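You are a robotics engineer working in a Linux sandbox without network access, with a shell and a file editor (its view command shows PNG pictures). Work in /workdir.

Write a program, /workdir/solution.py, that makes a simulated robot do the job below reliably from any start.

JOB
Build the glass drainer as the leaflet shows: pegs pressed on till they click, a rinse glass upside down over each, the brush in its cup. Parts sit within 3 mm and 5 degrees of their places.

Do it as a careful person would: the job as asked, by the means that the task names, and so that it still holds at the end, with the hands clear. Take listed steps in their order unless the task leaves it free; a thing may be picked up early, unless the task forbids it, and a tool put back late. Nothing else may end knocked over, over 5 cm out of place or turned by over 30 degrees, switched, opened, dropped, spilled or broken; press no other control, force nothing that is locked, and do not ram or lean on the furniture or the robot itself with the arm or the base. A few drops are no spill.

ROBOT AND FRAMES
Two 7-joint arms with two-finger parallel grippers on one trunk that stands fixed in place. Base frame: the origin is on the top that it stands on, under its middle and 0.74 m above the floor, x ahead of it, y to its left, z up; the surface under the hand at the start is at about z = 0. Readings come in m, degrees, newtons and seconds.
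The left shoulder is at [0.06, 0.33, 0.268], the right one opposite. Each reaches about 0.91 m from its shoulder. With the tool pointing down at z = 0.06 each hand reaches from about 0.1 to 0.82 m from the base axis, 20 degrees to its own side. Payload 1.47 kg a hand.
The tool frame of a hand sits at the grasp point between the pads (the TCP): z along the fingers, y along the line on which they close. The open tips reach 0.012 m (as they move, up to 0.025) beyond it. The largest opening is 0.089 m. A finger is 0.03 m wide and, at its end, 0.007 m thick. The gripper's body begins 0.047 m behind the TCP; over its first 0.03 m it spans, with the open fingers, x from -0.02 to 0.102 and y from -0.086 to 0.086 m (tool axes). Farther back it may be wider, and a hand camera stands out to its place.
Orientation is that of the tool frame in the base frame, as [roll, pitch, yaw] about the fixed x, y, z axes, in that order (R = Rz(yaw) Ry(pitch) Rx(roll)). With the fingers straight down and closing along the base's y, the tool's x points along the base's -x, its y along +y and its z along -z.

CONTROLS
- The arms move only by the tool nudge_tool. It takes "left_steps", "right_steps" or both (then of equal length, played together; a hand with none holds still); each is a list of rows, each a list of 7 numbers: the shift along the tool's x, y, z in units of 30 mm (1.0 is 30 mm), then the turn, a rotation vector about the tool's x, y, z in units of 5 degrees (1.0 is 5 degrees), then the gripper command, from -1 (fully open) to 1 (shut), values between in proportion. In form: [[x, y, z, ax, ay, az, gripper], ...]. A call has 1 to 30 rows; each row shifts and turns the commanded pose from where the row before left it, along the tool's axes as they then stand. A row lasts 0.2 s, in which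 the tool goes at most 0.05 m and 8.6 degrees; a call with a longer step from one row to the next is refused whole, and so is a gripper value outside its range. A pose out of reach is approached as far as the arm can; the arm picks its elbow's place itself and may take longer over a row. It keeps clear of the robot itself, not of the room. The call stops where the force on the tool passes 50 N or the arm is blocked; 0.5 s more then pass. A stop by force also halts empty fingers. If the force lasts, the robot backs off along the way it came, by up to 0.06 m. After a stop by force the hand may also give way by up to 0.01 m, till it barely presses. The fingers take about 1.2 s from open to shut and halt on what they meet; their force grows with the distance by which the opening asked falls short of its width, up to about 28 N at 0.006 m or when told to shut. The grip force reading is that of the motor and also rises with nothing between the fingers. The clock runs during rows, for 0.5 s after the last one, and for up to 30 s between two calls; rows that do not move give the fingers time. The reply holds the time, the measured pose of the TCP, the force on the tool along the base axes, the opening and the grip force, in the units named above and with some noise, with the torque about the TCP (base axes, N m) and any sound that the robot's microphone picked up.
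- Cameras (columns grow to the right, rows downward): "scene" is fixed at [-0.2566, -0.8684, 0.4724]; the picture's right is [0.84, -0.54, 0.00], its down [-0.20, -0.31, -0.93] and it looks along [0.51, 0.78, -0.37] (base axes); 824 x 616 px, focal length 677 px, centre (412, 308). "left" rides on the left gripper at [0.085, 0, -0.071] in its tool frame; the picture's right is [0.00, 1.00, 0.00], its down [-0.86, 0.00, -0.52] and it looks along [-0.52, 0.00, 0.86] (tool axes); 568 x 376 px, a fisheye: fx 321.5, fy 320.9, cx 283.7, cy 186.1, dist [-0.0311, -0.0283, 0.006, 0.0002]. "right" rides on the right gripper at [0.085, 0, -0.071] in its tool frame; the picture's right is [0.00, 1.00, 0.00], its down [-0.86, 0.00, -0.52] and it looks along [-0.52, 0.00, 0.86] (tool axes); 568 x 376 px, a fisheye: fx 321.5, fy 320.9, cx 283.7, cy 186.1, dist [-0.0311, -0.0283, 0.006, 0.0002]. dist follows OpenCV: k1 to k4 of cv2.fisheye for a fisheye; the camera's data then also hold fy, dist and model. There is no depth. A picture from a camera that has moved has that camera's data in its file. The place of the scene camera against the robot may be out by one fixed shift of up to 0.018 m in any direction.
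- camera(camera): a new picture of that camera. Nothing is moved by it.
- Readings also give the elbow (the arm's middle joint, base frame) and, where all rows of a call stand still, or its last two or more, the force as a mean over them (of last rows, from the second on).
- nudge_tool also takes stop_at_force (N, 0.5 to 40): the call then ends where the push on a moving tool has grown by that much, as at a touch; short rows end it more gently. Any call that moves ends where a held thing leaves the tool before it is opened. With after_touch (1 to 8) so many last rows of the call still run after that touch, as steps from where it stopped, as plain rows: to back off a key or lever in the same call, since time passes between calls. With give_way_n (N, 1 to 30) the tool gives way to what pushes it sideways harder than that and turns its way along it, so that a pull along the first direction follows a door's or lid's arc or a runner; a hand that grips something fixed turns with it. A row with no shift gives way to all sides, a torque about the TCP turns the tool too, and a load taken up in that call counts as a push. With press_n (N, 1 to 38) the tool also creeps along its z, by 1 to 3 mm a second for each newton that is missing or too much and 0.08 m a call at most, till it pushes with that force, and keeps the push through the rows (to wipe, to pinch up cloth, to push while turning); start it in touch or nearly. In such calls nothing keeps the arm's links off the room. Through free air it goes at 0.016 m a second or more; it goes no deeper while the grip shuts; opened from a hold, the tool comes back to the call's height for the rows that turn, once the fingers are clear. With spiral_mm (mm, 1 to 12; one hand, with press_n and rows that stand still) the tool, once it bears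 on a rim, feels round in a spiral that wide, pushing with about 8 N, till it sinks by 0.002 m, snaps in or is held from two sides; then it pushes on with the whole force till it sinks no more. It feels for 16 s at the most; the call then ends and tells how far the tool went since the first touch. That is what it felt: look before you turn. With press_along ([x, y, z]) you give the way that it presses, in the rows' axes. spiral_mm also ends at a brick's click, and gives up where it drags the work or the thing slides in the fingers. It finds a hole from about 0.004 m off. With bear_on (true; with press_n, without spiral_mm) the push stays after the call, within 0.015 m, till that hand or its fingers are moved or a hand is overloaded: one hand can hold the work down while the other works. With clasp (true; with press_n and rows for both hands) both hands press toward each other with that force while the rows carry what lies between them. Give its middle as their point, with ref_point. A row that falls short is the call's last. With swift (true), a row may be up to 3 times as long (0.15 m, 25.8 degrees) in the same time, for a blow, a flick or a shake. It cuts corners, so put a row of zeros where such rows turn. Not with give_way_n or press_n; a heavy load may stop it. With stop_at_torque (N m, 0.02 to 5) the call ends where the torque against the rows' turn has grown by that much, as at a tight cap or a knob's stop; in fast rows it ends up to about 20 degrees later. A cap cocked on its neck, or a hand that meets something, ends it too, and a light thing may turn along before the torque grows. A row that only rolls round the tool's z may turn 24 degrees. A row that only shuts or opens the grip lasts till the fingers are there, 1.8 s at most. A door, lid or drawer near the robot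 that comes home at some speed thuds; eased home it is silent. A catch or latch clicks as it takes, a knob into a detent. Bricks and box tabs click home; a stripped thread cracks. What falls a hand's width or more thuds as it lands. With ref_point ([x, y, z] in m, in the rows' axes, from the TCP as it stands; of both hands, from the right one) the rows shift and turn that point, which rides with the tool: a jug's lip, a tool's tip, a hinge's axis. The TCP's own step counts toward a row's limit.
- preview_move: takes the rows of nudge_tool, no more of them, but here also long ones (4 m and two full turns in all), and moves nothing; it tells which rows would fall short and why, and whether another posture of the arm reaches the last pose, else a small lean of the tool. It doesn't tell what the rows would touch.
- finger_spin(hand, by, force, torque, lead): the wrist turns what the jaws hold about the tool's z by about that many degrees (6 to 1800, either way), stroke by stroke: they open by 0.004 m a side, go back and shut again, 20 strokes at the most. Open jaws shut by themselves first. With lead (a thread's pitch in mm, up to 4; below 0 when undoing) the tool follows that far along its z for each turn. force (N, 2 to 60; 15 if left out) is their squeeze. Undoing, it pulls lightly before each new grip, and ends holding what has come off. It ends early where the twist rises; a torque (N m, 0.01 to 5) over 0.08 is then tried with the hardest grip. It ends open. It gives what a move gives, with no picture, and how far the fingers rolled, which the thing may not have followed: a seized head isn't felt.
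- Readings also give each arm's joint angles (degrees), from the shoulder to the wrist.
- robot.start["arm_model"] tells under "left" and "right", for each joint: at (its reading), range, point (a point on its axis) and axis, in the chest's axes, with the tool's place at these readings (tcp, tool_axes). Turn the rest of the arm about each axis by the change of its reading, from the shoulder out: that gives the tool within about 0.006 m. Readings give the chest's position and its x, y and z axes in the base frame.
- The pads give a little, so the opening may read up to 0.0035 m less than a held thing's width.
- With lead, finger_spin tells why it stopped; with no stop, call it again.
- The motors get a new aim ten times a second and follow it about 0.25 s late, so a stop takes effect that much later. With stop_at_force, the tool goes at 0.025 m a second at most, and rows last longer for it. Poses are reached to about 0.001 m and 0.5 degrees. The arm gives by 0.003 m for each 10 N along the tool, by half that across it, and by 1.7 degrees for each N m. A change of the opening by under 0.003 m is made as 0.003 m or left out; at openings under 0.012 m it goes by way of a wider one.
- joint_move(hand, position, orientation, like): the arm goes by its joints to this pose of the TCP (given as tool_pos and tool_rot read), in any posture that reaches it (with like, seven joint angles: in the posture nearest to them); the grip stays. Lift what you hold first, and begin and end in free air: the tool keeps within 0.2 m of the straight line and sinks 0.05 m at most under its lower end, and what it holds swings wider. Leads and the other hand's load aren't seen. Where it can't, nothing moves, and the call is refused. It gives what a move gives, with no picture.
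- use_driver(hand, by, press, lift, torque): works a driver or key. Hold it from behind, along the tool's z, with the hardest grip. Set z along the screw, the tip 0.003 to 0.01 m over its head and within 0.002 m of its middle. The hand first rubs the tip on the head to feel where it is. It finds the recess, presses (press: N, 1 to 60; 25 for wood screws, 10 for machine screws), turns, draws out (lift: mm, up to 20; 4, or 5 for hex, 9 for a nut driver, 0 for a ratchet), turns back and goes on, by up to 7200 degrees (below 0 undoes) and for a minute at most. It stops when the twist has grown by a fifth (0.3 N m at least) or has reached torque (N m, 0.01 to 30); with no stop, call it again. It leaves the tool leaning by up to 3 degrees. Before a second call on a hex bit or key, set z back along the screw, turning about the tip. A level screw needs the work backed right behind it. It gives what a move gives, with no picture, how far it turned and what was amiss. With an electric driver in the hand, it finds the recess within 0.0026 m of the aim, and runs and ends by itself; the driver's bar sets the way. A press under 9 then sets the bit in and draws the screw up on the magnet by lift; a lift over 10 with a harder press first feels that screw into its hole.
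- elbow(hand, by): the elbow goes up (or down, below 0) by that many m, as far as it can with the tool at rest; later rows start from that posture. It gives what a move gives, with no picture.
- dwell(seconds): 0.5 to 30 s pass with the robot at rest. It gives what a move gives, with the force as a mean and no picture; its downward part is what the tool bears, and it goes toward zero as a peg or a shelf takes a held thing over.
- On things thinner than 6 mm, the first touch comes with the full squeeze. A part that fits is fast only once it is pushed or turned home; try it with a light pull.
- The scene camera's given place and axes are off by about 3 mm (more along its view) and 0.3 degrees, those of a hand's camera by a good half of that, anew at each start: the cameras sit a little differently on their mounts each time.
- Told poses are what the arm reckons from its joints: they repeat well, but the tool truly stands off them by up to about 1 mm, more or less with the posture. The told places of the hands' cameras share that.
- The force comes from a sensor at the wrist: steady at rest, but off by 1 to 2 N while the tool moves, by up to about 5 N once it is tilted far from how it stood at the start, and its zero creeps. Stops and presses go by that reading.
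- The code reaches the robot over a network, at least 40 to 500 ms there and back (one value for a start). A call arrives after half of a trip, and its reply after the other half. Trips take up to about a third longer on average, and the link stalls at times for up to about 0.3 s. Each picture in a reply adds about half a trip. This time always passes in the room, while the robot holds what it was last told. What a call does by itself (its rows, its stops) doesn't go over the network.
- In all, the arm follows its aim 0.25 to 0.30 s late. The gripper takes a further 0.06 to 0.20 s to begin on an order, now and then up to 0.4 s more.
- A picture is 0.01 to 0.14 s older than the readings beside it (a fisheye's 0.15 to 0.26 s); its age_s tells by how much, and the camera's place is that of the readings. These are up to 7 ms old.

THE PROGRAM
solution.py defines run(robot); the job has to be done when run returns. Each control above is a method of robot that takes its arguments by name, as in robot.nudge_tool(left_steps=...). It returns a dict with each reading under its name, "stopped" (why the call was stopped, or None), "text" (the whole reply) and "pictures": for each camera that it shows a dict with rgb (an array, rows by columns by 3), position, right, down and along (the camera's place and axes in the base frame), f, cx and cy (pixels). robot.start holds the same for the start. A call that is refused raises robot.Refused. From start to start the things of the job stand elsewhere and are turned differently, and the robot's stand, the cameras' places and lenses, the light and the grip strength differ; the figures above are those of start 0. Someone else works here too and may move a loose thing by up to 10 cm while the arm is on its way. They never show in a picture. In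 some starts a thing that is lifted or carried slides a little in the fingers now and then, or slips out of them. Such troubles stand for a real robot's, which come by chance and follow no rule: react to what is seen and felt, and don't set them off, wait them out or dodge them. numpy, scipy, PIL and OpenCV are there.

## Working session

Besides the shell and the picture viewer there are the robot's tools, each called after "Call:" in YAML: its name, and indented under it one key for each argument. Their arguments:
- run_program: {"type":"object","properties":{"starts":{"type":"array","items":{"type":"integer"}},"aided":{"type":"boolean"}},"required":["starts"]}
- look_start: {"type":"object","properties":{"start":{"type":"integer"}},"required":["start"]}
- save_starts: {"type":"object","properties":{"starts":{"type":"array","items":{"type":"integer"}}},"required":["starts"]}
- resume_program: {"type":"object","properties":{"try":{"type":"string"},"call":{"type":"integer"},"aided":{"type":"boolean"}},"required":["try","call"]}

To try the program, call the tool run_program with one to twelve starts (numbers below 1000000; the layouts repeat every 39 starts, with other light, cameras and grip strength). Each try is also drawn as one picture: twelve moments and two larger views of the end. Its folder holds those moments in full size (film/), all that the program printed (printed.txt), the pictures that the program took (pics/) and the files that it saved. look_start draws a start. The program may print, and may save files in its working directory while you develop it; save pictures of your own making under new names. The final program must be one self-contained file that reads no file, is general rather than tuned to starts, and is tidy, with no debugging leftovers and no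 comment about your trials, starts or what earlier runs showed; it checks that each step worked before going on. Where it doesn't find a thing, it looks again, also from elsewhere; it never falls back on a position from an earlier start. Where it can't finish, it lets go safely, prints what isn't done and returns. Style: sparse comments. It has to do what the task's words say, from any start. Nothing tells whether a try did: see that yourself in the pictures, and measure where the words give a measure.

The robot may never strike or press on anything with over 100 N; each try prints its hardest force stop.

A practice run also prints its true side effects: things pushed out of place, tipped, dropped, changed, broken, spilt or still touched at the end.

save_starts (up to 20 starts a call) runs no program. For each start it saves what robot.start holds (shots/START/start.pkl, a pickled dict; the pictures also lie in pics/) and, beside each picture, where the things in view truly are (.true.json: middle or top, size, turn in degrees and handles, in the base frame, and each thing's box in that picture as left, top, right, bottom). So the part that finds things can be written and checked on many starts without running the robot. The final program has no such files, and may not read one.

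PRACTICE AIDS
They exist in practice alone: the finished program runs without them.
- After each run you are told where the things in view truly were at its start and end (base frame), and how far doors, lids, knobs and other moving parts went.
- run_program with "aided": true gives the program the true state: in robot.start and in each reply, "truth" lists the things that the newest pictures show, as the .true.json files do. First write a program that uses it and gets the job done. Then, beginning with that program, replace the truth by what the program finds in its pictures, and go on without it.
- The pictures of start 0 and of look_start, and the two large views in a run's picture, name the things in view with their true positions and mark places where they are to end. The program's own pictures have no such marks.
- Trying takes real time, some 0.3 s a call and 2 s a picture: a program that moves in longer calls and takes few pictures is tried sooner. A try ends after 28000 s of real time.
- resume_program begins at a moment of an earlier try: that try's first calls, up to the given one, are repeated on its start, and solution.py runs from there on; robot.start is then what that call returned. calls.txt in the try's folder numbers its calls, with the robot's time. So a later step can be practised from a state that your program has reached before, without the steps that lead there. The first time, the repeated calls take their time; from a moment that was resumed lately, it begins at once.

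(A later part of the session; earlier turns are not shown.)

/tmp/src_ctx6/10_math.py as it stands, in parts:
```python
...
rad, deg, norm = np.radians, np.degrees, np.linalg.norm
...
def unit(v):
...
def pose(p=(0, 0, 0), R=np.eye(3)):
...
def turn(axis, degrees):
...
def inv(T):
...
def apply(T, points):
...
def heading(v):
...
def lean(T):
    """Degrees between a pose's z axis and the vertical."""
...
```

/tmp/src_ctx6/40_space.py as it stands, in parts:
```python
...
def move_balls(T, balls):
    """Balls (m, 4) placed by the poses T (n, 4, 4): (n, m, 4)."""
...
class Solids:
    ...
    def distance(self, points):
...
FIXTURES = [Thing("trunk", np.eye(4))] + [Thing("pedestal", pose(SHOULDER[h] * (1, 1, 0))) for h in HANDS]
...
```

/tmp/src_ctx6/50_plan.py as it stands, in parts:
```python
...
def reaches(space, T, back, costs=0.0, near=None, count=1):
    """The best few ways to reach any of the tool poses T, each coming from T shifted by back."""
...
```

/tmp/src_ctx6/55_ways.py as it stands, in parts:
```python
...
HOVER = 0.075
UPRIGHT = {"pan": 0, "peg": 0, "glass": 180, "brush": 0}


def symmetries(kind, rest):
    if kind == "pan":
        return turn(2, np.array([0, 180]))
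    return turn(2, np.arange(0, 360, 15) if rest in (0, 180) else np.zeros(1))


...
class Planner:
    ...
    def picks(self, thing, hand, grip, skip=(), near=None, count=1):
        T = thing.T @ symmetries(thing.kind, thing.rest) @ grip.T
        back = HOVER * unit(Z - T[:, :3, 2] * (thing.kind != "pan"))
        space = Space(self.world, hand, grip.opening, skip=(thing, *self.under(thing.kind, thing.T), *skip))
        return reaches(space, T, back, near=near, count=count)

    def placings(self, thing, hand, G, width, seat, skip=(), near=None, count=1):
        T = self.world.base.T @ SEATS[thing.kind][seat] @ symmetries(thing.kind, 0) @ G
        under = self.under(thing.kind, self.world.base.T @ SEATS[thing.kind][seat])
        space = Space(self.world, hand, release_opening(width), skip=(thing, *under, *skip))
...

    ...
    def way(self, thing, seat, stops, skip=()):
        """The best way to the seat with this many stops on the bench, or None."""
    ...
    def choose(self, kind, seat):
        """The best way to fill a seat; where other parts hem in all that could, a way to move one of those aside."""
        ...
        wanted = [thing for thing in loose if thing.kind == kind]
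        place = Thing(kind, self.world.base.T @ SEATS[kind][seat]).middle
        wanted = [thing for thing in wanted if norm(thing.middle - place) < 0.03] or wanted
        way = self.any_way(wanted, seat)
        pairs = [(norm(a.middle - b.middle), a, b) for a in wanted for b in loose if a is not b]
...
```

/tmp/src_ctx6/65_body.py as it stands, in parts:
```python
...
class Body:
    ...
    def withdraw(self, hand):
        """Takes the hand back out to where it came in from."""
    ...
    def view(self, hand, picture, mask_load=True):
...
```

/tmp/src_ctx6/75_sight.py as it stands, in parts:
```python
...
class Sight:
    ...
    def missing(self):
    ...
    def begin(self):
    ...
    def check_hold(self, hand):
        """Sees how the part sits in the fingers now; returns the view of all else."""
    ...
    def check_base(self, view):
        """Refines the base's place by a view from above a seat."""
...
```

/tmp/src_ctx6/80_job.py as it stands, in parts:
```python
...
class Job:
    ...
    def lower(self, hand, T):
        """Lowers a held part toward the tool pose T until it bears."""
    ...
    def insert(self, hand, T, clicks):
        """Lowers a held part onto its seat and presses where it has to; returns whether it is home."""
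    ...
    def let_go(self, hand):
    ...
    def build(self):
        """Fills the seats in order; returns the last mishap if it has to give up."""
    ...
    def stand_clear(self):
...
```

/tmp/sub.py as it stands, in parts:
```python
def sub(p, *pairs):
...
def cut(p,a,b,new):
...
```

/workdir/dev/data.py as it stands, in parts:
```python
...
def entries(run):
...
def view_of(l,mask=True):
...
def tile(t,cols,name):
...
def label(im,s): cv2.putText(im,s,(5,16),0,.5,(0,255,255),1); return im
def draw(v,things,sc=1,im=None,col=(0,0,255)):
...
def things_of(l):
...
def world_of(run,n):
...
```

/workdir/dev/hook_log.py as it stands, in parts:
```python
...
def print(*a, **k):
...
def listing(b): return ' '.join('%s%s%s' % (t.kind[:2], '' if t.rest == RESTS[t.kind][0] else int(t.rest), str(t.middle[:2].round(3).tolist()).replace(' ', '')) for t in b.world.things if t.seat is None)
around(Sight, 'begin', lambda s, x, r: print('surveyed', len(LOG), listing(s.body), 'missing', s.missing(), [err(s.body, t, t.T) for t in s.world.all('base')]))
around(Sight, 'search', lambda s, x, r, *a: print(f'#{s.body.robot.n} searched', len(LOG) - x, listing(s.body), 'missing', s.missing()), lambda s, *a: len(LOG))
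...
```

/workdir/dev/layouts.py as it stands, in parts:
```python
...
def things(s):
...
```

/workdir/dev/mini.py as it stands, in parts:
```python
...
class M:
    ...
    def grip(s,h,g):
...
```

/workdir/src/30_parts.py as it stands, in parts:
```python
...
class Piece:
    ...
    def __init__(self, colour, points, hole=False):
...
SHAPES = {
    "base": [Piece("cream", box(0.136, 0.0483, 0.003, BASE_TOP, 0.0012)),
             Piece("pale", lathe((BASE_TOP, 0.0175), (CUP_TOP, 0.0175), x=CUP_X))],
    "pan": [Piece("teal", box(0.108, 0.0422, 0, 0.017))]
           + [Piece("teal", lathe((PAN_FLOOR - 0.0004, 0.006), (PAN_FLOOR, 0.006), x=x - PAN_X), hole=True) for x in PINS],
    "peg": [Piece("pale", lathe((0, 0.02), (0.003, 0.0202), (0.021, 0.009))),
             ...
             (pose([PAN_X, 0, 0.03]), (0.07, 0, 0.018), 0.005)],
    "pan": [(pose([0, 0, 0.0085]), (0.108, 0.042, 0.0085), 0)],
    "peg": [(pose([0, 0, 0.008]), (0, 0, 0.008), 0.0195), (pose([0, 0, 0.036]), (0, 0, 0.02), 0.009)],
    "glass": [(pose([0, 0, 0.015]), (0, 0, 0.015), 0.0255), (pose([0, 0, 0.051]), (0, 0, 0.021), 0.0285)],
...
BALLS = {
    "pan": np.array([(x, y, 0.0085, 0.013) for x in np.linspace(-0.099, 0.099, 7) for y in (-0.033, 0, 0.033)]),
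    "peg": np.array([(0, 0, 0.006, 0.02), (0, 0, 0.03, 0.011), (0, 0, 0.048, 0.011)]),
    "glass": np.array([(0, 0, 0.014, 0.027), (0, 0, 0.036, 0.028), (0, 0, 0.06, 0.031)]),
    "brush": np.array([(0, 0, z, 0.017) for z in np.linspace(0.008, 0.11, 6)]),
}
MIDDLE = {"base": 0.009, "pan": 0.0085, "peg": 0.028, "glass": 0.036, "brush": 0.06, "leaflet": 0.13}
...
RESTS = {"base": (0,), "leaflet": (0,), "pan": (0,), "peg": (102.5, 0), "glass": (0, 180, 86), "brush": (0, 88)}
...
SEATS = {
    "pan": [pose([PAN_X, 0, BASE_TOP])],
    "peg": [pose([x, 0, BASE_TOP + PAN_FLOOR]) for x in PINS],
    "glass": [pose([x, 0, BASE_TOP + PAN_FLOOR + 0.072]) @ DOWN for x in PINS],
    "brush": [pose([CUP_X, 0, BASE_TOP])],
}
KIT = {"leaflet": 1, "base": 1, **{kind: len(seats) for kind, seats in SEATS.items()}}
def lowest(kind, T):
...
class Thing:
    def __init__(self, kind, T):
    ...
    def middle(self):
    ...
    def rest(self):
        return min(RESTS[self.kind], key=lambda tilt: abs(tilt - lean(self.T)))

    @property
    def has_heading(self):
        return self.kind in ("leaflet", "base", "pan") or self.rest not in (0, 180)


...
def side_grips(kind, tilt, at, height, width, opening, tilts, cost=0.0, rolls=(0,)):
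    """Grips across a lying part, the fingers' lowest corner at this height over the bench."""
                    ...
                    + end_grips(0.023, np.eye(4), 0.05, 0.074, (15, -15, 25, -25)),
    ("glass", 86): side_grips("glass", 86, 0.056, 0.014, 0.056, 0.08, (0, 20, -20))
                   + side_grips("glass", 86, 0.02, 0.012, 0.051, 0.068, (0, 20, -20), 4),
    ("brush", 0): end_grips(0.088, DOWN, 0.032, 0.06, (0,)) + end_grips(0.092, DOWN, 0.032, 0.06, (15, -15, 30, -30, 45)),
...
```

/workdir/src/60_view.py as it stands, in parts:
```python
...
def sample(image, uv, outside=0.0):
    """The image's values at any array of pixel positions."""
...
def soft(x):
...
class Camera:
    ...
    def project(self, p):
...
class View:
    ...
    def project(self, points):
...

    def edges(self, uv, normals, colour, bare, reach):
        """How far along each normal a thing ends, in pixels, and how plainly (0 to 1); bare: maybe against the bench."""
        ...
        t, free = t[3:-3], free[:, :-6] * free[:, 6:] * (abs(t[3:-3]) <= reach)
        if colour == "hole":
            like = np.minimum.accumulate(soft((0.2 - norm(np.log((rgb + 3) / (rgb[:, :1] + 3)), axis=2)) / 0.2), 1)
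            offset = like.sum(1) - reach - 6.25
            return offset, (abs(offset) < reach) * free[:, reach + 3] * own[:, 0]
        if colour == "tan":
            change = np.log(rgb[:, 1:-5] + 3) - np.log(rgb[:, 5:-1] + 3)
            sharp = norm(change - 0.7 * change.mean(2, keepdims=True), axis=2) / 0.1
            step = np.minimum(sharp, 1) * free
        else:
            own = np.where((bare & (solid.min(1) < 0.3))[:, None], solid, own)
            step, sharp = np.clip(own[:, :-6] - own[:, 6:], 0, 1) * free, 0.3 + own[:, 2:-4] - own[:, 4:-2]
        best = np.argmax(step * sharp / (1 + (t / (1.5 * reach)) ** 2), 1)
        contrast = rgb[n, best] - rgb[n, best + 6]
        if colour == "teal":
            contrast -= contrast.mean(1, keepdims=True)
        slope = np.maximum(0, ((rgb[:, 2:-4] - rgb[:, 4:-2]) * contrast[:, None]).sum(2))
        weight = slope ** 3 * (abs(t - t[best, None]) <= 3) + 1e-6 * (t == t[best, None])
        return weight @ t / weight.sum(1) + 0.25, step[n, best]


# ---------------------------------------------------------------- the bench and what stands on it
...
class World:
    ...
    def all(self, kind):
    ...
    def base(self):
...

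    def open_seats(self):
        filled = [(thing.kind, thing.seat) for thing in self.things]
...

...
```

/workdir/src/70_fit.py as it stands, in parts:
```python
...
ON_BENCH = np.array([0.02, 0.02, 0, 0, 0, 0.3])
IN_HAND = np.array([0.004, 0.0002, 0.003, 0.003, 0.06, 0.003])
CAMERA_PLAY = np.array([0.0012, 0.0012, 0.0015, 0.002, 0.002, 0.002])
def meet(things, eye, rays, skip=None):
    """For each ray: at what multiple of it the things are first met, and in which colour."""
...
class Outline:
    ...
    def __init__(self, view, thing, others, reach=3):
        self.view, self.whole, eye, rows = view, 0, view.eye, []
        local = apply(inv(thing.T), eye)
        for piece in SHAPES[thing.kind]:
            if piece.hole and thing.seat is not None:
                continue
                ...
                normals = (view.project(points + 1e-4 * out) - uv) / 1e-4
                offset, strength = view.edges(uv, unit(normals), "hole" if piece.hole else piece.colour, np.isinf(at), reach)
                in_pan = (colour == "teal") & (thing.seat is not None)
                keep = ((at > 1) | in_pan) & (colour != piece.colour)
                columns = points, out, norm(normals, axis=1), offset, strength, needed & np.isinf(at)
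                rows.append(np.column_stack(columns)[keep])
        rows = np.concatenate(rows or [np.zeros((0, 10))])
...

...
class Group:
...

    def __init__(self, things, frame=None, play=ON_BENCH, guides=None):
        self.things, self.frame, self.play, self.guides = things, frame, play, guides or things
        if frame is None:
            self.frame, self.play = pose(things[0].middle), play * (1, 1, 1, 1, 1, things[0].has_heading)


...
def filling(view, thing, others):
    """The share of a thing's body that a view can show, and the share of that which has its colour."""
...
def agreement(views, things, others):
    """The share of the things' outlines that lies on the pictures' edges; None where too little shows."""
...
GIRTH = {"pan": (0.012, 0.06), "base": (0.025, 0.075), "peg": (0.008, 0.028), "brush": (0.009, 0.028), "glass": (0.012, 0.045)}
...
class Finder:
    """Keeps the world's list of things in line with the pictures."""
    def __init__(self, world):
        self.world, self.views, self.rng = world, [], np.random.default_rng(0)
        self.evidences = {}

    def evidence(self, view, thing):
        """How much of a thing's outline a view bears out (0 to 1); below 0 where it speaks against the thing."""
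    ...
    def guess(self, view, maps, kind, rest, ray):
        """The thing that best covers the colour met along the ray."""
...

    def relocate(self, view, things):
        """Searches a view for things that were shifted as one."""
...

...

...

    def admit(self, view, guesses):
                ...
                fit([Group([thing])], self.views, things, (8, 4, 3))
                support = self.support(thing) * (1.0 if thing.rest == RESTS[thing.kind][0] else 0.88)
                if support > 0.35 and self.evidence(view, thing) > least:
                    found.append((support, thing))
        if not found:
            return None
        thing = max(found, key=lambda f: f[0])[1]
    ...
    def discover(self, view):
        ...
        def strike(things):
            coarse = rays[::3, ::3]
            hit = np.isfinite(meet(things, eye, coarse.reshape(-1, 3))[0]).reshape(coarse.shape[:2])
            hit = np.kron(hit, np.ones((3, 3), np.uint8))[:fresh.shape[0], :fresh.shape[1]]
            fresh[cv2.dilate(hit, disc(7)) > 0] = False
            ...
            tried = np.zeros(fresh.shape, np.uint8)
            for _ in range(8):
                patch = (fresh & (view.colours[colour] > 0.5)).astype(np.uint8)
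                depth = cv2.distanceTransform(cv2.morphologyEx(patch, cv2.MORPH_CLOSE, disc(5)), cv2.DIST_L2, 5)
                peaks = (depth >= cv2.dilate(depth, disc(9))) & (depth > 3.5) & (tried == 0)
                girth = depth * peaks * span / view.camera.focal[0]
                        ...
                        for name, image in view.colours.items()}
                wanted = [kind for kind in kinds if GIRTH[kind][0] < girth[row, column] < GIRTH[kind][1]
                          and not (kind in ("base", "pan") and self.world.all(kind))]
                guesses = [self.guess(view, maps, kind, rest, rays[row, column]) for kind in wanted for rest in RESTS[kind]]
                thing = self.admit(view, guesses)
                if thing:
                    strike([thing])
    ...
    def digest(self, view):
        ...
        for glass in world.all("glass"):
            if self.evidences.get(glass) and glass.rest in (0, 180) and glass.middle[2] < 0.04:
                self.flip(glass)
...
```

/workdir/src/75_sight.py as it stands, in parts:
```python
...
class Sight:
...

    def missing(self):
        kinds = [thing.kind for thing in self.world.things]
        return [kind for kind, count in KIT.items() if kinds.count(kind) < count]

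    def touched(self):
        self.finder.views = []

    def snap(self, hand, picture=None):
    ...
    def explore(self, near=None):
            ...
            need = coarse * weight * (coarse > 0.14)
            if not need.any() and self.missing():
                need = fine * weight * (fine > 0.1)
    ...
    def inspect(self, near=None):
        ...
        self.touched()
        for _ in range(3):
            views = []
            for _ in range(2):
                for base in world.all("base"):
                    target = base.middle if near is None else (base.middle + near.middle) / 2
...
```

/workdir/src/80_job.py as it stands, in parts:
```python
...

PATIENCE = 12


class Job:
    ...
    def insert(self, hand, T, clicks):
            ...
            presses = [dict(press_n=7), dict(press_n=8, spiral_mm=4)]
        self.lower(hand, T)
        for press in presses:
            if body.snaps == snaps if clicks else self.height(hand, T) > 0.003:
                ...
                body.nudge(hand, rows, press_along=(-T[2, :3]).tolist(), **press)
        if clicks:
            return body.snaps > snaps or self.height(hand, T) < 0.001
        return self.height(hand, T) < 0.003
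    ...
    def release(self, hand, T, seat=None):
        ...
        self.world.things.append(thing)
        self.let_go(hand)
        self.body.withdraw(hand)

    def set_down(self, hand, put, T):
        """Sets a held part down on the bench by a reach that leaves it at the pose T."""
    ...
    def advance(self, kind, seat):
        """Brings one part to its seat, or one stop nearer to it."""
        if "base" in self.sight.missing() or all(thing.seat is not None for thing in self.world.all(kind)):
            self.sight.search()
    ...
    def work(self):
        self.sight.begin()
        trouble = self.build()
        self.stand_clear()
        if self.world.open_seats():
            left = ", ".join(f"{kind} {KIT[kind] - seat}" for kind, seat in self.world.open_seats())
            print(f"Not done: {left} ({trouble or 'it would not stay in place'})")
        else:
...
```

```bash
cd /workdir; cat > /tmp/e.py <<'EOF'
exec(open('/tmp/sub.py').read())
cut('src/60_view.py','        if colour == "hole":','        return weight @ t','''        if colour == "hole":
            unlike = np.maximum.accumulate(norm(rgb / (rgb[:, :1] + 3) - 1, axis=2), 1)
            step = np.clip((unlike[:, 5:-1] - unlike[:, 1:-5]) / 0.2, 0, 1) * own[:, :1] * free
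            sharp = unlike[:, 1:-5] < 0.2
        elif colour == "tan":
            change = np.log(rgb[:, 1:-5] + 3) - np.log(rgb[:, 5:-1] + 3)
            sharp = norm(change - 0.7 * change.mean(2, keepdims=True), axis=2) / 0.1
            step = np.minimum(sharp, 1) * free
        else:
            own = np.where((bare & (solid.min(1) < 0.3))[:, None], solid, own)
            step, sharp = np.clip(own[:, :-6] - own[:, 6:], 0, 1) * free, 0.3 + own[:, 2:-4] - own[:, 4:-2]
        best = np.argmax(step * sharp / (1 + (t / (1.5 * reach)) ** 2), 1)
        contrast = rgb[n, best] - rgb[n, best + 6]
        if colour == "teal":
            contrast -= contrast.mean(1, keepdims=True)
        slope = np.maximum(0, ((rgb[:, 2:-4] - rgb[:, 4:-2]) * contrast[:, None]).sum(2))
        if colour == "hole":
            slope = unlike[:, 4:-2] - unlike[:, 2:-4]
        weight = slope ** 3 * (abs(t - t[best, None]) <= 3) + 1e-6 * (t == t[best, None])
''')
EOF
cat /tmp/sub.py; python3 /tmp/e.py; sed -n '/def edges/,/^# ---/p' src/60_view.py | tail -8; python3 dev/pan.py; sed -i 's/0.0004, 0.006), (PAN_FLOOR, 0.006)/0.0004, 0.0056), (PAN_FLOOR, 0.0056)/' src/30_parts.py; V=1 python3 dev/pan.py
```

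```text
def sub(p, *pairs):
    s=open(p).read()
    for a,b in pairs:
        assert s.count(a)==1,(p,a,s.count(a))
        s=s.replace(a,b)
    open(p,'w').write(s)
def cut(p,a,b,new):
    s=open(p).read(); i=s.index(a); j=s.index(b,i) if b else len(s)
    open(p,'w').write(s[:i]+new+s[j:])
        slope = np.maximum(0, ((rgb[:, 2:-4] - rgb[:, 4:-2]) * contrast[:, None]).sum(2))
        if colour == "hole":
            slope = unlike[:, 4:-2] - unlike[:, 2:-4]
        weight = slope ** 3 * (abs(t - t[best, None]) <= 3) + 1e-6 * (t == t[best, None])
        return weight @ t / weight.sum(1) + 0.25, step[n, best]


# ---------------------------------------------------------------- the bench and what stands on it
C 48 mean [-0.13 -0.28  0.01] sd [1.16 0.73 0.32] max [3.5 2.5 0.5]
H 23 mean [-0.93  0.32  0.27] sd [0.72 0.57 0.64] max [2.2 1.5 2. ]
019_start1 C[-0.5, -0.6, 0.2] 0.99 C[-0.6, -0.4, 0.2] 0.98 H[-0.6, 0.8, -0.6] 0.97
019_start10 C[2.1, -1.0, -0.1] 0.91 C[0.8, -0.5, -0.2] 0.82 H[0.8, 0.2, 1.1] 0.89
019_start11 C[-1.5, 0.3, 0.1] 0.98 C[-1.7, 0.4, 0.1] 0.98 H[-0.7, 0.6, -0.4] 0.95
019_start16 C[-0.9, -0.9, -0.5] 0.99 C[-1.2, -0.9, -0.5] 0.99 H[-0.4, 0.5, -0.6] 0.92
019_start21 C[-0.7, -0.4, 0.0] 0.97 C[-0.9, -0.2, 0.0] 0.97 H[-0.0, -0.5, 0.2] 0.96
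019_start29 C[0.3, 0.6, 0.2] 0.99 C[0.1, 0.5, 0.2] 0.98 H[-0.1, -0.9, 0.2] 0.96
019_start3 C[0.1, -2.5, 0.3] 0.96 C[-0.1, -1.8, 0.4] 0.92 H[-0.6, 1.2, 1.1] 0.96
019_start4 C[-1.8, -0.9, -0.4] 0.99 C[-1.6, -0.5, -0.4] 0.98 H[-1.3, 1.5, -0.1] 0.97
019_start5 C[-0.8, -0.3, 0.3] 0.99 C[-1.1, -0.4, 0.4] 0.99 H[-0.3, -0.2, -1.0] 0.95
019_start6 C[-0.4, 0.4, -0.1] 0.97 C[-0.4, 0.4, -0.0] 0.92 H[-8.2, -0.3, 8.1] 0.26
019_start7 C[-0.5, 0.8, 0.3] 0.98 C[-0.7, 1.0, 0.4] 0.97 H[-0.1, 0.3, 0.1] 0.97
019_start9 C[0.8, -1.3, 0.4] 0.88 C[1.2, -1.3, 0.4] 0.83 H[0.0, 1.3, 0.1] 0.84
022_start12 C[0.5, -0.3, -0.2] 0.96 C[0.3, -0.3, -0.2] 0.94 H[-1.4, 0.1, 0.4] 0.95
022_start13 C[-0.5, 0.3, -0.2] 0.99 C[-0.5, 0.3, -0.2] 0.98 H[-0.1, -0.0, 0.1] 0.91
022_start14 C[0.1, -0.6, -0.5] 0.97 C[-0.1, -0.8, -0.5] 0.94 H[-0.6, -0.1, -0.0] 0.97
022_start15 C[-1.9, 0.1, -0.4] 0.98 C[-1.9, -0.1, -0.3] 0.94 H[-1.3, 0.2, -0.0] 0.91
022_start17 C[-0.3, -0.2, 0.5] 0.98 C[-0.6, -0.2, 0.5] 0.98 H[-2.0, 0.3, 0.2] 0.97
022_start18 C[-0.2, 0.6, 0.1] 0.97 C[-0.6, 0.4, 0.1] 0.93 H[-0.5, 0.1, 0.6] 0.95
022_start19 C[0.5, -1.0, 0.1] 0.90 C[0.2, -0.9, 0.3] 0.86 H[-1.2, 1.1, 2.0] 0.93
022_start22 C[0.1, 0.4, -0.5] 0.96 C[0.0, 0.6, -0.5] 0.94 H[-1.6, 0.6, 0.9] 0.97
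022_start5 C[0.8, -0.1, 0.4] 0.99 C[0.7, 0.1, 0.4] 0.97 H[0.4, -0.1, -0.8] 0.95
022_start6 C[-1.0, -0.1, -0.1] 0.94 C[-1.0, -0.0, -0.1] 0.95 H[-2.3, 0.2, 0.9] 0.98
022_start7 C[-1.0, 0.5, 0.3] 0.99 C[-1.1, 0.8, 0.4] 0.99 H[-0.1, -0.2, -0.8] 0.93
022_start8 C[-1.3, -1.2, -0.3] 0.99 C[-1.6, -1.1, -0.2] 0.97 H[-1.5, 0.4, -0.4] 0.95
C 48 mean [-0.42 -0.26  0.01] sd [0.86 0.72 0.31] max [2.1 2.5 0.5]
H 23 mean [-0.67  0.32  0.14] sd [0.75 0.57 0.72] max [2.3 1.5 2. ]
```

```bash
cd /workdir; cat > /tmp/e.py <<'EOF'
exec(open('/tmp/sub.py').read())
cut('src/60_view.py','    def edges(','        return weight @ t','''    def edges(self, uv, normals, piece, bare, reach):
        """How far along each normal a piece ends (pixels) and how plainly (0 to 1); bare: nothing is behind it."""
        t, n = np.arange(-reach - 6, reach + 7), np.arange(len(uv))
        at = uv[:, None] + t[:, None] * normals[:, None]
        maps = self.colours[piece.colour], self.colours["solid"], self.free, self.rgb
        own, solid, free, rgb = (sample(image, at) for image in maps)
        t, free = t[3:-3], free[:, :-6] * free[:, 6:] * (abs(t[3:-3]) <= reach)
        if piece.hole:
            rgb = np.maximum.accumulate(norm(rgb / (rgb[:, :1] + 3) - 1, axis=2), 1)[..., None]
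            own = own[:, :1] * soft((0.2 - rgb[..., 0]) / 0.2)
        else:
            own = np.where((bare & (solid.min(1) < 0.3))[:, None], solid, own)
        step, sharp = np.clip(own[:, :-6] - own[:, 6:], 0, 1) * free, 0.3 + own[:, 2:-4] - own[:, 4:-2]
        if piece.colour == "tan":
            change = np.log(rgb[:, 1:-5] + 3) - np.log(rgb[:, 5:-1] + 3)
            sharp = norm(change - 0.7 * change.mean(2, keepdims=True), axis=2) / 0.1
            step = np.minimum(sharp, 1) * free
        best = np.argmax(step * sharp / (1 + (t / (1.5 * reach)) ** 2), 1)
        contrast = rgb[n, best] - rgb[n, best + 6]
        if piece.colour == "teal" and not piece.hole:
            contrast -= contrast.mean(1, keepdims=True)
        slope = np.maximum(0, ((rgb[:, 2:-4] - rgb[:, 4:-2]) * contrast[:, None]).sum(2))
        weight = slope ** 3 * (abs(t - t[best, None]) <= 3) + 1e-6 * (t == t[best, None])
''')
sub('src/70_fit.py',('unit(normals), "hole" if piece.hole else piece.colour,',"unit(normals), piece,"))
EOF
python3 /tmp/e.py; V=1 python3 dev/pan.py | tail -8; sed -i 's/0.0004, 0.0056), (PAN_FLOOR, 0.0056)/0.0004, 0.0053), (PAN_FLOOR, 0.0053)/' src/30_parts.py; V=1 python3 dev/pan.py | tail -8
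```

```text
022_start19 C[0.9, -1.0, 0.1] 0.90 C[0.5, -0.9, 0.3] 0.86 H[-1.3, 1.1, 2.0] 0.95
022_start22 C[0.1, 0.4, -0.5] 0.96 C[0.1, 0.6, -0.5] 0.94 H[-1.6, 0.6, 0.9] 0.98
022_start5 C[0.8, -0.1, 0.4] 0.99 C[0.7, 0.1, 0.4] 0.97 H[0.3, -0.1, -0.7] 0.96
022_start6 C[-0.9, -0.1, -0.1] 0.95 C[-1.0, -0.0, -0.1] 0.95 H[-2.3, 0.2, 0.9] 0.98
022_start7 C[-1.0, 0.5, 0.3] 0.99 C[-1.1, 0.8, 0.4] 0.99 H[-0.2, -0.2, -0.8] 0.96
022_start8 C[-1.2, -1.2, -0.3] 0.99 C[-1.6, -1.1, -0.2] 0.99 H[-1.6, 0.5, -0.4] 0.96
C 48 mean [-0.29 -0.28  0.01] sd [1.12 0.73 0.31] max [3.6 2.5 0.5]
H 23 mean [-0.76  0.33  0.18] sd [0.73 0.57 0.71] max [2.3 1.5 2. ]
022_start19 C[1.4, -1.0, 0.1] 0.90 C[1.0, -1.0, 0.4] 0.84 H[-1.3, 1.2, 2.0] 0.94
022_start22 C[0.3, 0.4, -0.5] 0.96 C[0.3, 0.6, -0.5] 0.94 H[-1.9, 0.6, 0.9] 0.96
022_start5 C[0.8, -0.1, 0.4] 0.99 C[0.8, 0.1, 0.4] 0.97 H[0.0, -0.0, -0.5] 0.96
022_start6 C[-0.6, -0.1, -0.1] 0.95 C[-0.8, 0.0, -0.0] 0.94 H[-2.7, 0.2, 1.0] 0.97
022_start7 C[-1.0, 0.5, 0.3] 0.99 C[-1.2, 0.8, 0.4] 0.98 H[-0.3, -0.2, -0.7] 0.95
022_start8 C[-1.3, -1.2, -0.3] 0.99 C[-1.7, -1.1, -0.3] 0.98 H[-1.9, 0.5, -0.3] 0.95
C 48 mean [-0.24 -0.28 -0.  ] sd [1.14 0.73 0.31] max [3.4 2.5 0.5]
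H 23 mean [-0.91  0.34  0.21] sd [0.79 0.57 0.68] max [2.7 1.5 2. ]
```

```bash
cd /workdir; for r in 0.0057 0.0059; do sed -i -E "s/0.0004, 0.00[0-9]+\), \(PAN_FLOOR, 0.00[0-9]+\)/0.0004, $r), (PAN_FLOOR, $r)/" src/30_parts.py; V=1 python3 dev/pan.py | grep -E 'start10|start9 |start19|start6|mean'; done
```

```text
019_start10 C[2.6, -1.0, -0.0] 0.89 C[3.4, -1.0, -0.4] 0.80 H[0.5, 0.3, 1.4] 0.90
019_start6 C[-0.4, 0.4, -0.0] 0.97 C[-0.3, 0.4, -0.0] 0.92 H[-8.3, -0.3, 8.2] 0.27
019_start9 C[2.0, -1.4, 0.3] 0.88 C[2.0, -1.1, 0.4] 0.81 H[-0.1, 1.3, 0.2] 0.90
022_start19 C[1.3, -1.0, 0.1] 0.89 C[0.8, -1.1, 0.3] 0.85 H[-1.3, 1.2, 2.0] 0.94
022_start6 C[-0.8, -0.1, -0.1] 0.95 C[-1.0, -0.0, -0.0] 0.95 H[-2.2, 0.2, 0.9] 0.98
C 48 mean [-0.25 -0.28  0.01] sd [1.13 0.73 0.31] max [3.4 2.5 0.5]
H 23 mean [-0.77  0.33  0.2 ] sd [0.7  0.57 0.72] max [2.2 1.5 2. ]
019_start10 C[2.7, -1.0, -0.0] 0.89 C[3.6, -1.0, -0.5] 0.79 H[0.5, 0.3, 1.5] 0.92
019_start6 C[-0.3, 0.4, -0.0] 0.97 C[-0.2, 0.3, -0.1] 0.92 H[-8.2, -0.2, 8.1] 0.25
019_start9 C[2.0, -1.3, 0.3] 0.88 C[2.3, -1.1, 0.4] 0.81 H[-0.2, 1.3, 0.4] 0.89
022_start19 C[1.3, -1.0, 0.1] 0.88 C[1.2, -1.0, 0.4] 0.84 H[-1.5, 1.1, 2.0] 0.94
022_start6 C[-0.6, -0.1, -0.0] 0.94 C[-0.9, -0.0, -0.0] 0.94 H[-2.2, 0.2, 0.9] 0.98
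C 48 mean [-0.16 -0.28  0.01] sd [1.16 0.72 0.31] max [3.6 2.5 0.5]
H 23 mean [-0.88  0.33  0.24] sd [0.7  0.57 0.69] max [2.2 1.5 2. ]
```

```bash
cd /workdir; r=0.0056; sed -i -E "s/0.0004, 0.00[0-9]+\), \(PAN_FLOOR, 0.00[0-9]+\)/0.0004, $r), (PAN_FLOOR, $r)/" src/30_parts.py; sed -i 's|soft((0.2 - rgb\[..., 0\]) / 0.2)|soft((0.16 - rgb[..., 0]) / 0.12)|' src/60_view.py;  V=1 python3 dev/pan.py | grep -E 'start10|start9 |start19|start6|mean'; sed -i 's|norm(rgb / (rgb\[:, :1\] + 3) - 1, axis=2)|norm(np.log((rgb + 3) / (rgb[:, :1] + 3)), axis=2)|' src/60_view.py;  V=1 python3 dev/pan.py | grep -E 'start10|start9 |start19|start6|mean'
```

```text
019_start10 C[2.6, -1.0, -0.1] 0.90 C[3.7, -1.3, -0.2] 0.79 H[0.6, 0.2, 1.2] 0.88
019_start6 C[-0.4, 0.4, -0.1] 0.97 C[-0.3, 0.4, -0.0] 0.92 H[-8.1, -0.3, 8.1] 0.27
019_start9 C[2.1, -1.4, 0.3] 0.87 C[2.3, -1.2, 0.4] 0.80 H[-0.2, 1.3, 0.3] 0.80
022_start19 C[1.1, -1.0, 0.1] 0.89 C[1.0, -0.9, 0.4] 0.82 H[-1.3, 1.1, 2.1] 0.92
022_start6 C[-0.9, -0.1, -0.1] 0.93 C[-1.0, -0.0, -0.1] 0.93 H[-2.3, 0.2, 0.9] 0.98
C 48 mean [-0.25 -0.28  0.01] sd [1.17 0.73 0.31] max [3.7 2.5 0.5]
H 23 mean [-0.78  0.33  0.2 ] sd [0.72 0.57 0.71] max [2.3 1.5 2.1]
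019_start10 C[2.4, -1.0, -0.1] 0.90 C[3.4, -1.1, -0.4] 0.80 H[0.6, 0.3, 1.4] 0.90
019_start6 C[-0.3, 0.4, -0.1] 0.97 C[-0.4, 0.3, -0.0] 0.92 H[-7.9, -0.3, 8.0] 0.26
019_start9 C[1.3, -1.4, 0.4] 0.89 C[1.5, -1.2, 0.5] 0.84 H[-0.2, 1.4, 0.2] 0.95
022_start19 C[1.3, -1.0, 0.1] 0.89 C[0.9, -1.0, 0.4] 0.85 H[-1.4, 1.1, 2.0] 0.95
022_start6 C[-0.8, -0.1, -0.1] 0.94 C[-1.0, -0.0, -0.1] 0.94 H[-2.2, 0.2, 0.9] 0.98
C 48 mean [-0.21 -0.28  0.01] sd [1.07 0.73 0.32] max [3.4 2.5 0.5]
H 23 mean [-0.87  0.33  0.21] sd [0.71 0.57 0.69] max [2.3 1.5 2. ]
```

```bash
cd /workdir; cat > /tmp/e.py <<'EOF'
exec(open('/tmp/sub.py').read())
sub('src/30_parts.py',
('''    "pan": [(pose([0, 0, 0.0085]), (0.108, 0.042, 0.0085), 0)],
''','''    "pan": [(pose([0, 0, -0.001]), (0.108, 0.042, 0), 0)]
           + [(pose([0, y, 0.0085]), (0.108, 0.001, 0.0085), 0) for y in (-0.041, 0.041)]
           + [(pose([x, 0, 0.0085]), (0.001, 0.042, 0.0085), 0) for x in (-0.107, 0.107)],
'''),
('''        return min(RESTS[self.kind], key=lambda tilt: abs(tilt - lean(self.T)))

    @property
    def has_heading(self):
        return self.kind in ("leaflet", "base", "pan") or self.rest not in (0, 180)
''','''        return min(RESTS[self.kind], key=lambda tilt: abs(tilt - lean(self.T)) * (0.4 if tilt % 180 else 1))

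    @property
    def propped(self):
        """Whether it leans or lies on something other than the bench."""
        return abs(lean(self.T) - self.rest) > 1 or lowest(self.kind, self.T) > 0.004

    @property
    def has_heading(self):
        return self.kind in ("leaflet", "base", "pan") or 1 < lean(self.T) < 179
'''),
('''side_grips("glass", 86, 0.056, 0.014, 0.056, 0.08, (0, 20, -20))
                   + side_grips("glass", 86, 0.02, 0.012, 0.051, 0.068, (0, 20, -20), 4),''',
'''side_grips("glass", 86, 0.056, 0.014, 0.056, 0.08, (0, 20, -20, 40, -40))
                   + side_grips("glass", 86, 0.02, 0.012, 0.051, 0.068, (0, 20, -20, 40, -40), 4),'''))
sub('src/55_ways.py',
('''def symmetries(kind, rest):
    if kind == "pan":
        return turn(2, np.array([0, 180]))
    return turn(2, np.arange(0, 360, 15) if rest in (0, 180) else np.zeros(1))
''','''ROLLS = np.array([0, 15, -15, 30, -30, 45, -45])


def symmetries(kind):
    return turn(2, np.arange(0, 360, 180 if kind == "pan" else 15))
'''),
('''"brush": 0}


ROLLS''','''"brush": 0}
ROLLS'''),
('''        T = thing.T @ symmetries(thing.kind, thing.rest) @ grip.T
''','''        turns, costs = symmetries(thing.kind), 0.0
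        if thing.rest % 180:
            turns, costs = turn(2, heading(-thing.T[2]) + ROLLS), abs(ROLLS) / 15
        T = thing.T @ turns @ grip.T
'''),
("return reaches(space, T, back, near=near, count=count)","return reaches(space, T, back, costs, near, count)"),
("symmetries(thing.kind, 0) @ G","symmetries(thing.kind) @ G"),
('''        place = Thing(kind, self.world.base.T @ SEATS[kind][seat]).middle
        wanted = [thing for thing in wanted if norm(thing.middle - place) < 0.03] or wanted
''','''        wanted = [thing for thing in wanted if thing.propped] or wanted
'''))
sub('src/70_fit.py',
('''IN_HAND = np''','''PROPPED = np.array([0.02, 0.02, 0.015, 0.2, 0.2, 0.3])
IN_HAND = np'''),
('''        local = apply(inv(thing.T), eye)
        for piece in SHAPES[thing.kind]:
            if piece.hole and''','''        local, raised = apply(inv(thing.T), eye), lowest(thing.kind, thing.T) > 0.01
        for piece in SHAPES[thing.kind]:
            if piece.hole and'''),
('''                in_pan = (colour == "teal") & (thing.seat is not None)
''','''                in_pan = (colour == "teal") & raised
'''),
("needed & np.isinf(at)\n","needed & (np.isinf(at) | in_pan)\n"),
('''    def __init__(self, things, frame=None, play=ON_BENCH, guides=None):
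        self.things, self.frame, self.play, self.guides = things, frame, play, guides or things
        if frame is None:
            self.frame, self.play = pose(things[0].middle), play * (1, 1, 1, 1, 1, things[0].has_heading)
''','''    def __init__(self, things, frame=None, play=None, guides=None):
        self.things, self.frame, self.play, self.guides = things, frame, play, guides or things
        if play is None:
            play = PROPPED if things[0].propped else ON_BENCH
        if frame is None:
            self.frame, self.play = pose(things[0].middle), play * (1, 1, 1, 1, 1, things[0].has_heading)
'''),
('''        self.evidences = {}
''','''        self.evidences, self.disturbed = {}, False
'''),
('''    def relocate(self, view, things):''','''    def borne(self, thing):
        """Whether a part that doesn't rest on the bench has something to bear it."""
        balls = move_balls(thing.T[None], BALLS[thing.kind])[0]
        gaps = Solids(FIXTURES + self.world.things).distance(balls[:, :3]) - balls[:, 3]
        return gaps.min() < 0.012 and lowest(thing.kind, thing.T) > -0.005

    def propped_guesses(self, view, guess):
        """The guess tipped, and brought nearer along the line of sight, where something could bear it."""
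        found, toward = [], view.eye - guess.middle
        for tip, rise in itertools.product((0, 30, -30) if guess.rest % 180 else (0,), (0.006, 0.028, 0.055)):
            T = pose(guess.middle + toward * rise / toward[2], guess.T[:3, :3]) @ turn(1, tip)
            T = T @ pose(-MIDDLE[guess.kind] * Z)
            found.append(Thing(guess.kind, pose(toward * max(0, -lowest(guess.kind, T)) / toward[2]) @ T))
        return [thing for thing in found if self.borne(thing)]

    def relocate(self, view, things):'''),
('''                support = self.support(thing) * (1.0 if thing.rest == RESTS[thing.kind][0] else 0.88)
                if support > 0.35 and self.evidence(view, thing) > least:
''','''                support = self.support(thing) * (1.0 if thing.rest == RESTS[thing.kind][0] else 0.88)
                if thing.propped:
                    support = 0.75 * self.support(thing) * self.borne(thing)
                if support > 0.35 and self.evidence(view, thing) > least:
'''),
('''            hit = np.isfinite(meet(things, eye, coarse.reshape(-1, 3))[0]).reshape(coarse.shape[:2])
''','''            hit = ~np.isin(meet(things, eye, coarse.reshape(-1, 3))[1], ("", "teal")).reshape(coarse.shape[:2])
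'''),
('''            for _ in range(8):
                patch''','''            for _ in range(8):
                if kinds[0] in ("base", "pan") and self.world.all(kinds[0]):
                    break
                patch'''),
('''                wanted = [kind for kind in kinds if GIRTH[kind][0] < girth[row, column] < GIRTH[kind][1]
                          and not (kind in ("base", "pan") and self.world.all(kind))]
''','''                wanted = [kind for kind in kinds if GIRTH[kind][0] < girth[row, column] < GIRTH[kind][1]]
'''),
('''                thing = self.admit(view, guesses)
''','''                lost = [g for g in guesses if self.disturbed and g.kind in SEATS and g.kind in self.world.missing()]
                thing = self.admit(view, guesses + [thing for g in lost for thing in self.propped_guesses(view, g)])
'''),
("if self.evidences.get(glass) and glass.rest in (0, 180) and glass.middle[2] < 0.04:","if self.evidences.get(glass) and glass.rest in (0, 180) and not glass.propped:"))
sub('src/60_view.py',('''    def open_seats(self):''','''    def missing(self):
        return [kind for kind, count in KIT.items() if len(self.all(kind)) < count]

    def open_seats(self):'''))
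sub('src/75_sight.py',('''    def missing(self):
        kinds = [thing.kind for thing in self.world.things]
        return [kind for kind, count in KIT.items() if kinds.count(kind) < count]

''',''),("        self.finder.views = []\n","        self.finder.views, self.finder.disturbed = [], True\n"))
import re
for f,a,b in (('src/75_sight.py','self.missing()','self.world.missing()'),('src/80_job.py','self.sight.missing()','self.world.missing()'),('dev/hook_log.py','s.missing()','s.world.missing()')):
    s=open(f).read().replace(a,b); open(f,'w').write(s)
sub('src/75_sight.py',("if kind in self.world.missing() and all(","if kind in world.missing() and all("),("if not need.any() and self.world.missing()","if not need.any() and world.missing()"))
sub('src/80_job.py',("PATIENCE = 12\n","PATIENCE = 12\nAIMS = 0.002 * np.array([0 * X, X, -X, Y, -Y])\n"),
('''        for _ in range(3):
            self.sight.check_base(self.sight.check_hold(hand))
            T = world.base.T @ place @ hold.G
''','''        for aim in AIMS:
            self.sight.check_base(self.sight.check_hold(hand))
            T = world.base.T @ pose(aim) @ place @ hold.G
'''),
('''        self.let_go(hand)
        self.body.withdraw(hand)

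    def set_down''','''        self.let_go(hand)
        self.body.withdraw(hand)

    def set_down'''),
('''        self.lower(hand, T)
        for press in presses:''','''        self.lower(hand, T)
        for press in presses:'''),
('''        if clicks:
            return body.snaps > snaps or''','''        body.exits[hand][:2, 3] = body.pose(hand)[:2, 3]
        if clicks:
            return body.snaps > snaps or'''),
('''        self.sight.begin()
        trouble = self.build()
        self.stand_clear()
''','''        try:
            self.sight.begin()
            trouble = self.build()
        finally:
            self.stand_clear()
'''))
EOF
python3 /tmp/e.py && dev/build.sh log; grep -n "missing" dev/*.py | cut -c1-120
cat > /tmp/a.py <<'EOF'
import sys,time; sys.path.insert(0,'/workdir/dev')
from data import *
L=entries('022_start5')
t=[]
for l in L:
    if l['n'] in (388,401,405,409,717,720):
        v=view_of(l); w=world_of('022_start5',452); w.things=[x for x in things_of(l) if not(x.kind=='glass' and x.middle[0]<.1)]
        f=Finder(w); f.disturbed=True; t0=time.time(); f.digest(v)
        g=[x for x in w.things if x.middle[0]<.1]
        print(l['n'],[(x.kind,x.middle.round(3),lean(x.T).round(),round(f.evidence(v,x),2)) for x in g],'%.1fs'%(time.time()-t0))
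        t.append(label(draw(v,g),str(l['n'])))
        if g and l['n']==409:
            w.things=[x for x in w.things if x.kind!='glass' or x.seat is not None or x in g]
            t0=time.time(); way=Planner(w).choose('glass',0); print(way and (way.hand,way.cost,way.second,way.stop and way.stop[1][:3,3],way.pick.T[:3,2]),time.time()-t0)
tile(t,3,'a.png')
EOF
python3 /tmp/a.py
```

```text
2172 solution.py
dev/hook_log.py:73:around(Sight, 'begin', lambda s, x, r: print('surveyed', len(LOG), listing(s.body), 'missing', s.worl
dev/hook_log.py:74:around(Sight, 'search', lambda s, x, r, *a: print(f'#{s.body.robot.n} searched', len(LOG) - x, listin
388 [] 0.7s
401 [] 0.9s
405 [] 0.5s
409 [('glass', array([0.05 , 0.074, 0.023]), np.float64(86.0), np.float64(0.73))] 1.2s
('right', np.float64(11.682728597091083), None, array([0.2       , 0.03591231, 0.02360251]), array([-0.56626923, -0.37435735, -0.73429949])) 15.307393789291382
717 [('glass', array([0.061, 0.073, 0.04 ]), np.float64(56.0), np.float64(0.63))] 0.7s
720 [('glass', array([0.055, 0.07 , 0.046]), np.float64(169.0), np.float64(0.49))] 0.7s
```

```bash
cd /workdir; cat > /tmp/a.py <<'EOF'
import sys,time; sys.path.insert(0,'/workdir/dev')
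from data import *
L=entries('022_start5')
t=[]
true=Thing('glass',pose([.0615,.072,.0405])@turn(2,-85)@turn(1,47)@pose(-.036*Z))
def adm(self,view,gs):
    r=A(self,view,gs)
    if gs and gs[0].kind=='glass':
      for g in gs: print('    ',g.middle.round(3),lean(g.T).round(),g.propped,round(self.evidence(view,g),2),np.round(agreement([view],[g],self.world.things) or 0,2),self.borne(g))
    return r
A=Finder.admit; Finder.admit=adm
for l in L:
    if l['n'] in (388,401,409,717,720):
        v=view_of(l); w=world_of('022_start5',452); w.things=[x for x in things_of(l) if not(x.kind=='glass' and x.middle[0]<.1)]
        f=Finder(w); f.disturbed=True; t0=time.time(); print(l['n'],'true ev',f.evidence(v,true),agreement([v],[true],w.things),filling(v,true,w.things)); f.digest(v)
        g=[x for x in w.things if x.middle[0]<.1]
        im=draw(v,g,2); im=draw(v,[true],2,im,(0,255,0)); u=(v.project(true.middle)*2).astype(int); c=lambda I:np.pad(I,((200,200),(200,200),(0,0)))[u[1]+20:u[1]+380,u[0]+50:u[0]+350]
        t.append(label(c(im).copy(),str(l['n']))); t.append(c(cv2.resize((np.dstack([v.colours['green'],v.colours['solid']*.5,1-v.free])*255).astype(np.uint8),None,fx=2,fy=2)))
tile(t[::2]+t[1::2],5,'a.png')
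EOF
python3 /tmp/a.py
```

```text
388 true ev -0.5 None (np.float64(0.21875), np.float64(0.8571428571428571))
     [0.063 0.07  0.036] 0.0 False -0.5 0 True
     [0.059 0.065 0.036] 180.0 False 0.3 0 True
     [0.053 0.057 0.026] 86.0 False 0.34 0 True
     [0.055 0.061 0.033] 88.0 True 0.33 0 True
     [0.063 0.075 0.056] 90.0 True 0.32 0 True
     [0.06  0.069 0.043] 108.0 True 0.33 0 True
     [0.065 0.078 0.057] 108.0 True 0.33 0 True
     [0.062 0.07  0.037] 57.0 True 0.35 0 True
     [0.067 0.078 0.051] 58.0 True 0.33 0 True
401 true ev -0.5 None (np.float64(0.5625), np.float64(0.6114570829603407))
     [0.064 0.072 0.036] 0.0 False 0.41 0 False
     [0.06  0.067 0.036] 180.0 False 0.44 0 True
     [0.054 0.06  0.026] 86.0 False 0.41 0 True
     [0.054 0.061 0.028] 89.0 True 0.42 0 True
     [0.063 0.076 0.056] 89.0 True 0.39 0 True
     [0.061 0.071 0.039] 114.0 True 0.39 0 True
     [0.066 0.079 0.054] 113.0 True 0.36 0 True
     [0.062 0.071 0.038] 57.0 True 0.38 0 True
     [0.066 0.079 0.053] 57.0 True 0.35 0 True
409 true ev -0.5 0.27822907632678995 (np.float64(0.71875), np.float64(0.9444701982581097))
     [0.063 0.078 0.036] 0.0 False -0.5 0.56 True
     [0.056 0.078 0.036] 180.0 False -0.5 0.58 True
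     [0.052 0.074 0.026] 86.0 False 0.0 0.91 True
     [0.052 0.073 0.03 ] 164.0 True 0.68 0.83 False
     [0.064 0.072 0.042] 163.0 True 0.66 0.79 True
     [0.085 0.07  0.067] 157.0 True 0.54 0.67 True
     [0.05  0.074 0.023] 86.0 False 0.73 0.92 True
     [0.056 0.073 0.032] 84.0 True 0.65 0.89 True
     [0.078 0.067 0.062] 85.0 True 0.49 0.68 True
     [0.056 0.074 0.03 ] 102.0 True 0.7 0.87 False
     [0.064 0.072 0.04 ] 107.0 True 0.61 0.8 True
     [0.084 0.068 0.064] 117.0 True 0.58 0.73 True
     [0.064 0.071 0.042] 55.0 True 0.64 0.91 True
     [0.066 0.071 0.045] 53.0 True 0.64 0.86 True
     [0.067 0.07  0.046] 46.0 True 0.71 0.91 True
717 true ev -0.5 0.19835796402693434 (np.float64(0.46875), np.float64(0.6851182301839193))
     [0.056 0.071 0.036] 0.0 False 0.31 0.78 True
     [0.052 0.068 0.036] 180.0 False 0.24 0.86 True
     [0.046 0.067 0.026] 86.0 False 0.0 0.95 True
     [0.06  0.073 0.039] 58.0 True 0.0 0.96 True
     [0.061 0.073 0.04 ] 57.0 True 0.0 0.96 True
     [0.051 0.069 0.029] 102.0 True 0.0 0.94 False
     [0.075 0.079 0.063] 104.0 True 0.31 0.67 True
     [0.061 0.073 0.04 ] 56.0 True 0.63 0.96 True
720 true ev -0.5 0.18452746811189177 (np.float64(0.46875), np.float64(0.8))
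     [-0.115  0.026  0.036] 0.0 False -1.0 0 True
     [0.031 0.065 0.036] 180.0 False 0.0 0.92 True
     [-0.019  0.051  0.026] 86.0 False 0.0 0 True
     [-0.093  0.029  0.042] 7.0 True -0.0 0 True
     [-0.011  0.05   0.059] 8.0 True -0.0 0 True
     [0.055 0.07  0.046] 169.0 True 0.49 0.79 True
     [-0.017  0.052  0.023] 78.0 True 0.0 0 False
     [0.029 0.063 0.052] 85.0 True -0.0 0.39 True
     [-0.002  0.051  0.04 ] 116.0 True 0.0 0 True
     [0.03  0.06  0.051] 116.0 True 0.0 0 True
     [-0.002  0.055  0.033] 55.0 True -0.0 0.56 False
     [0.032 0.063 0.05 ] 56.0 True -0.0 0.59 True
```

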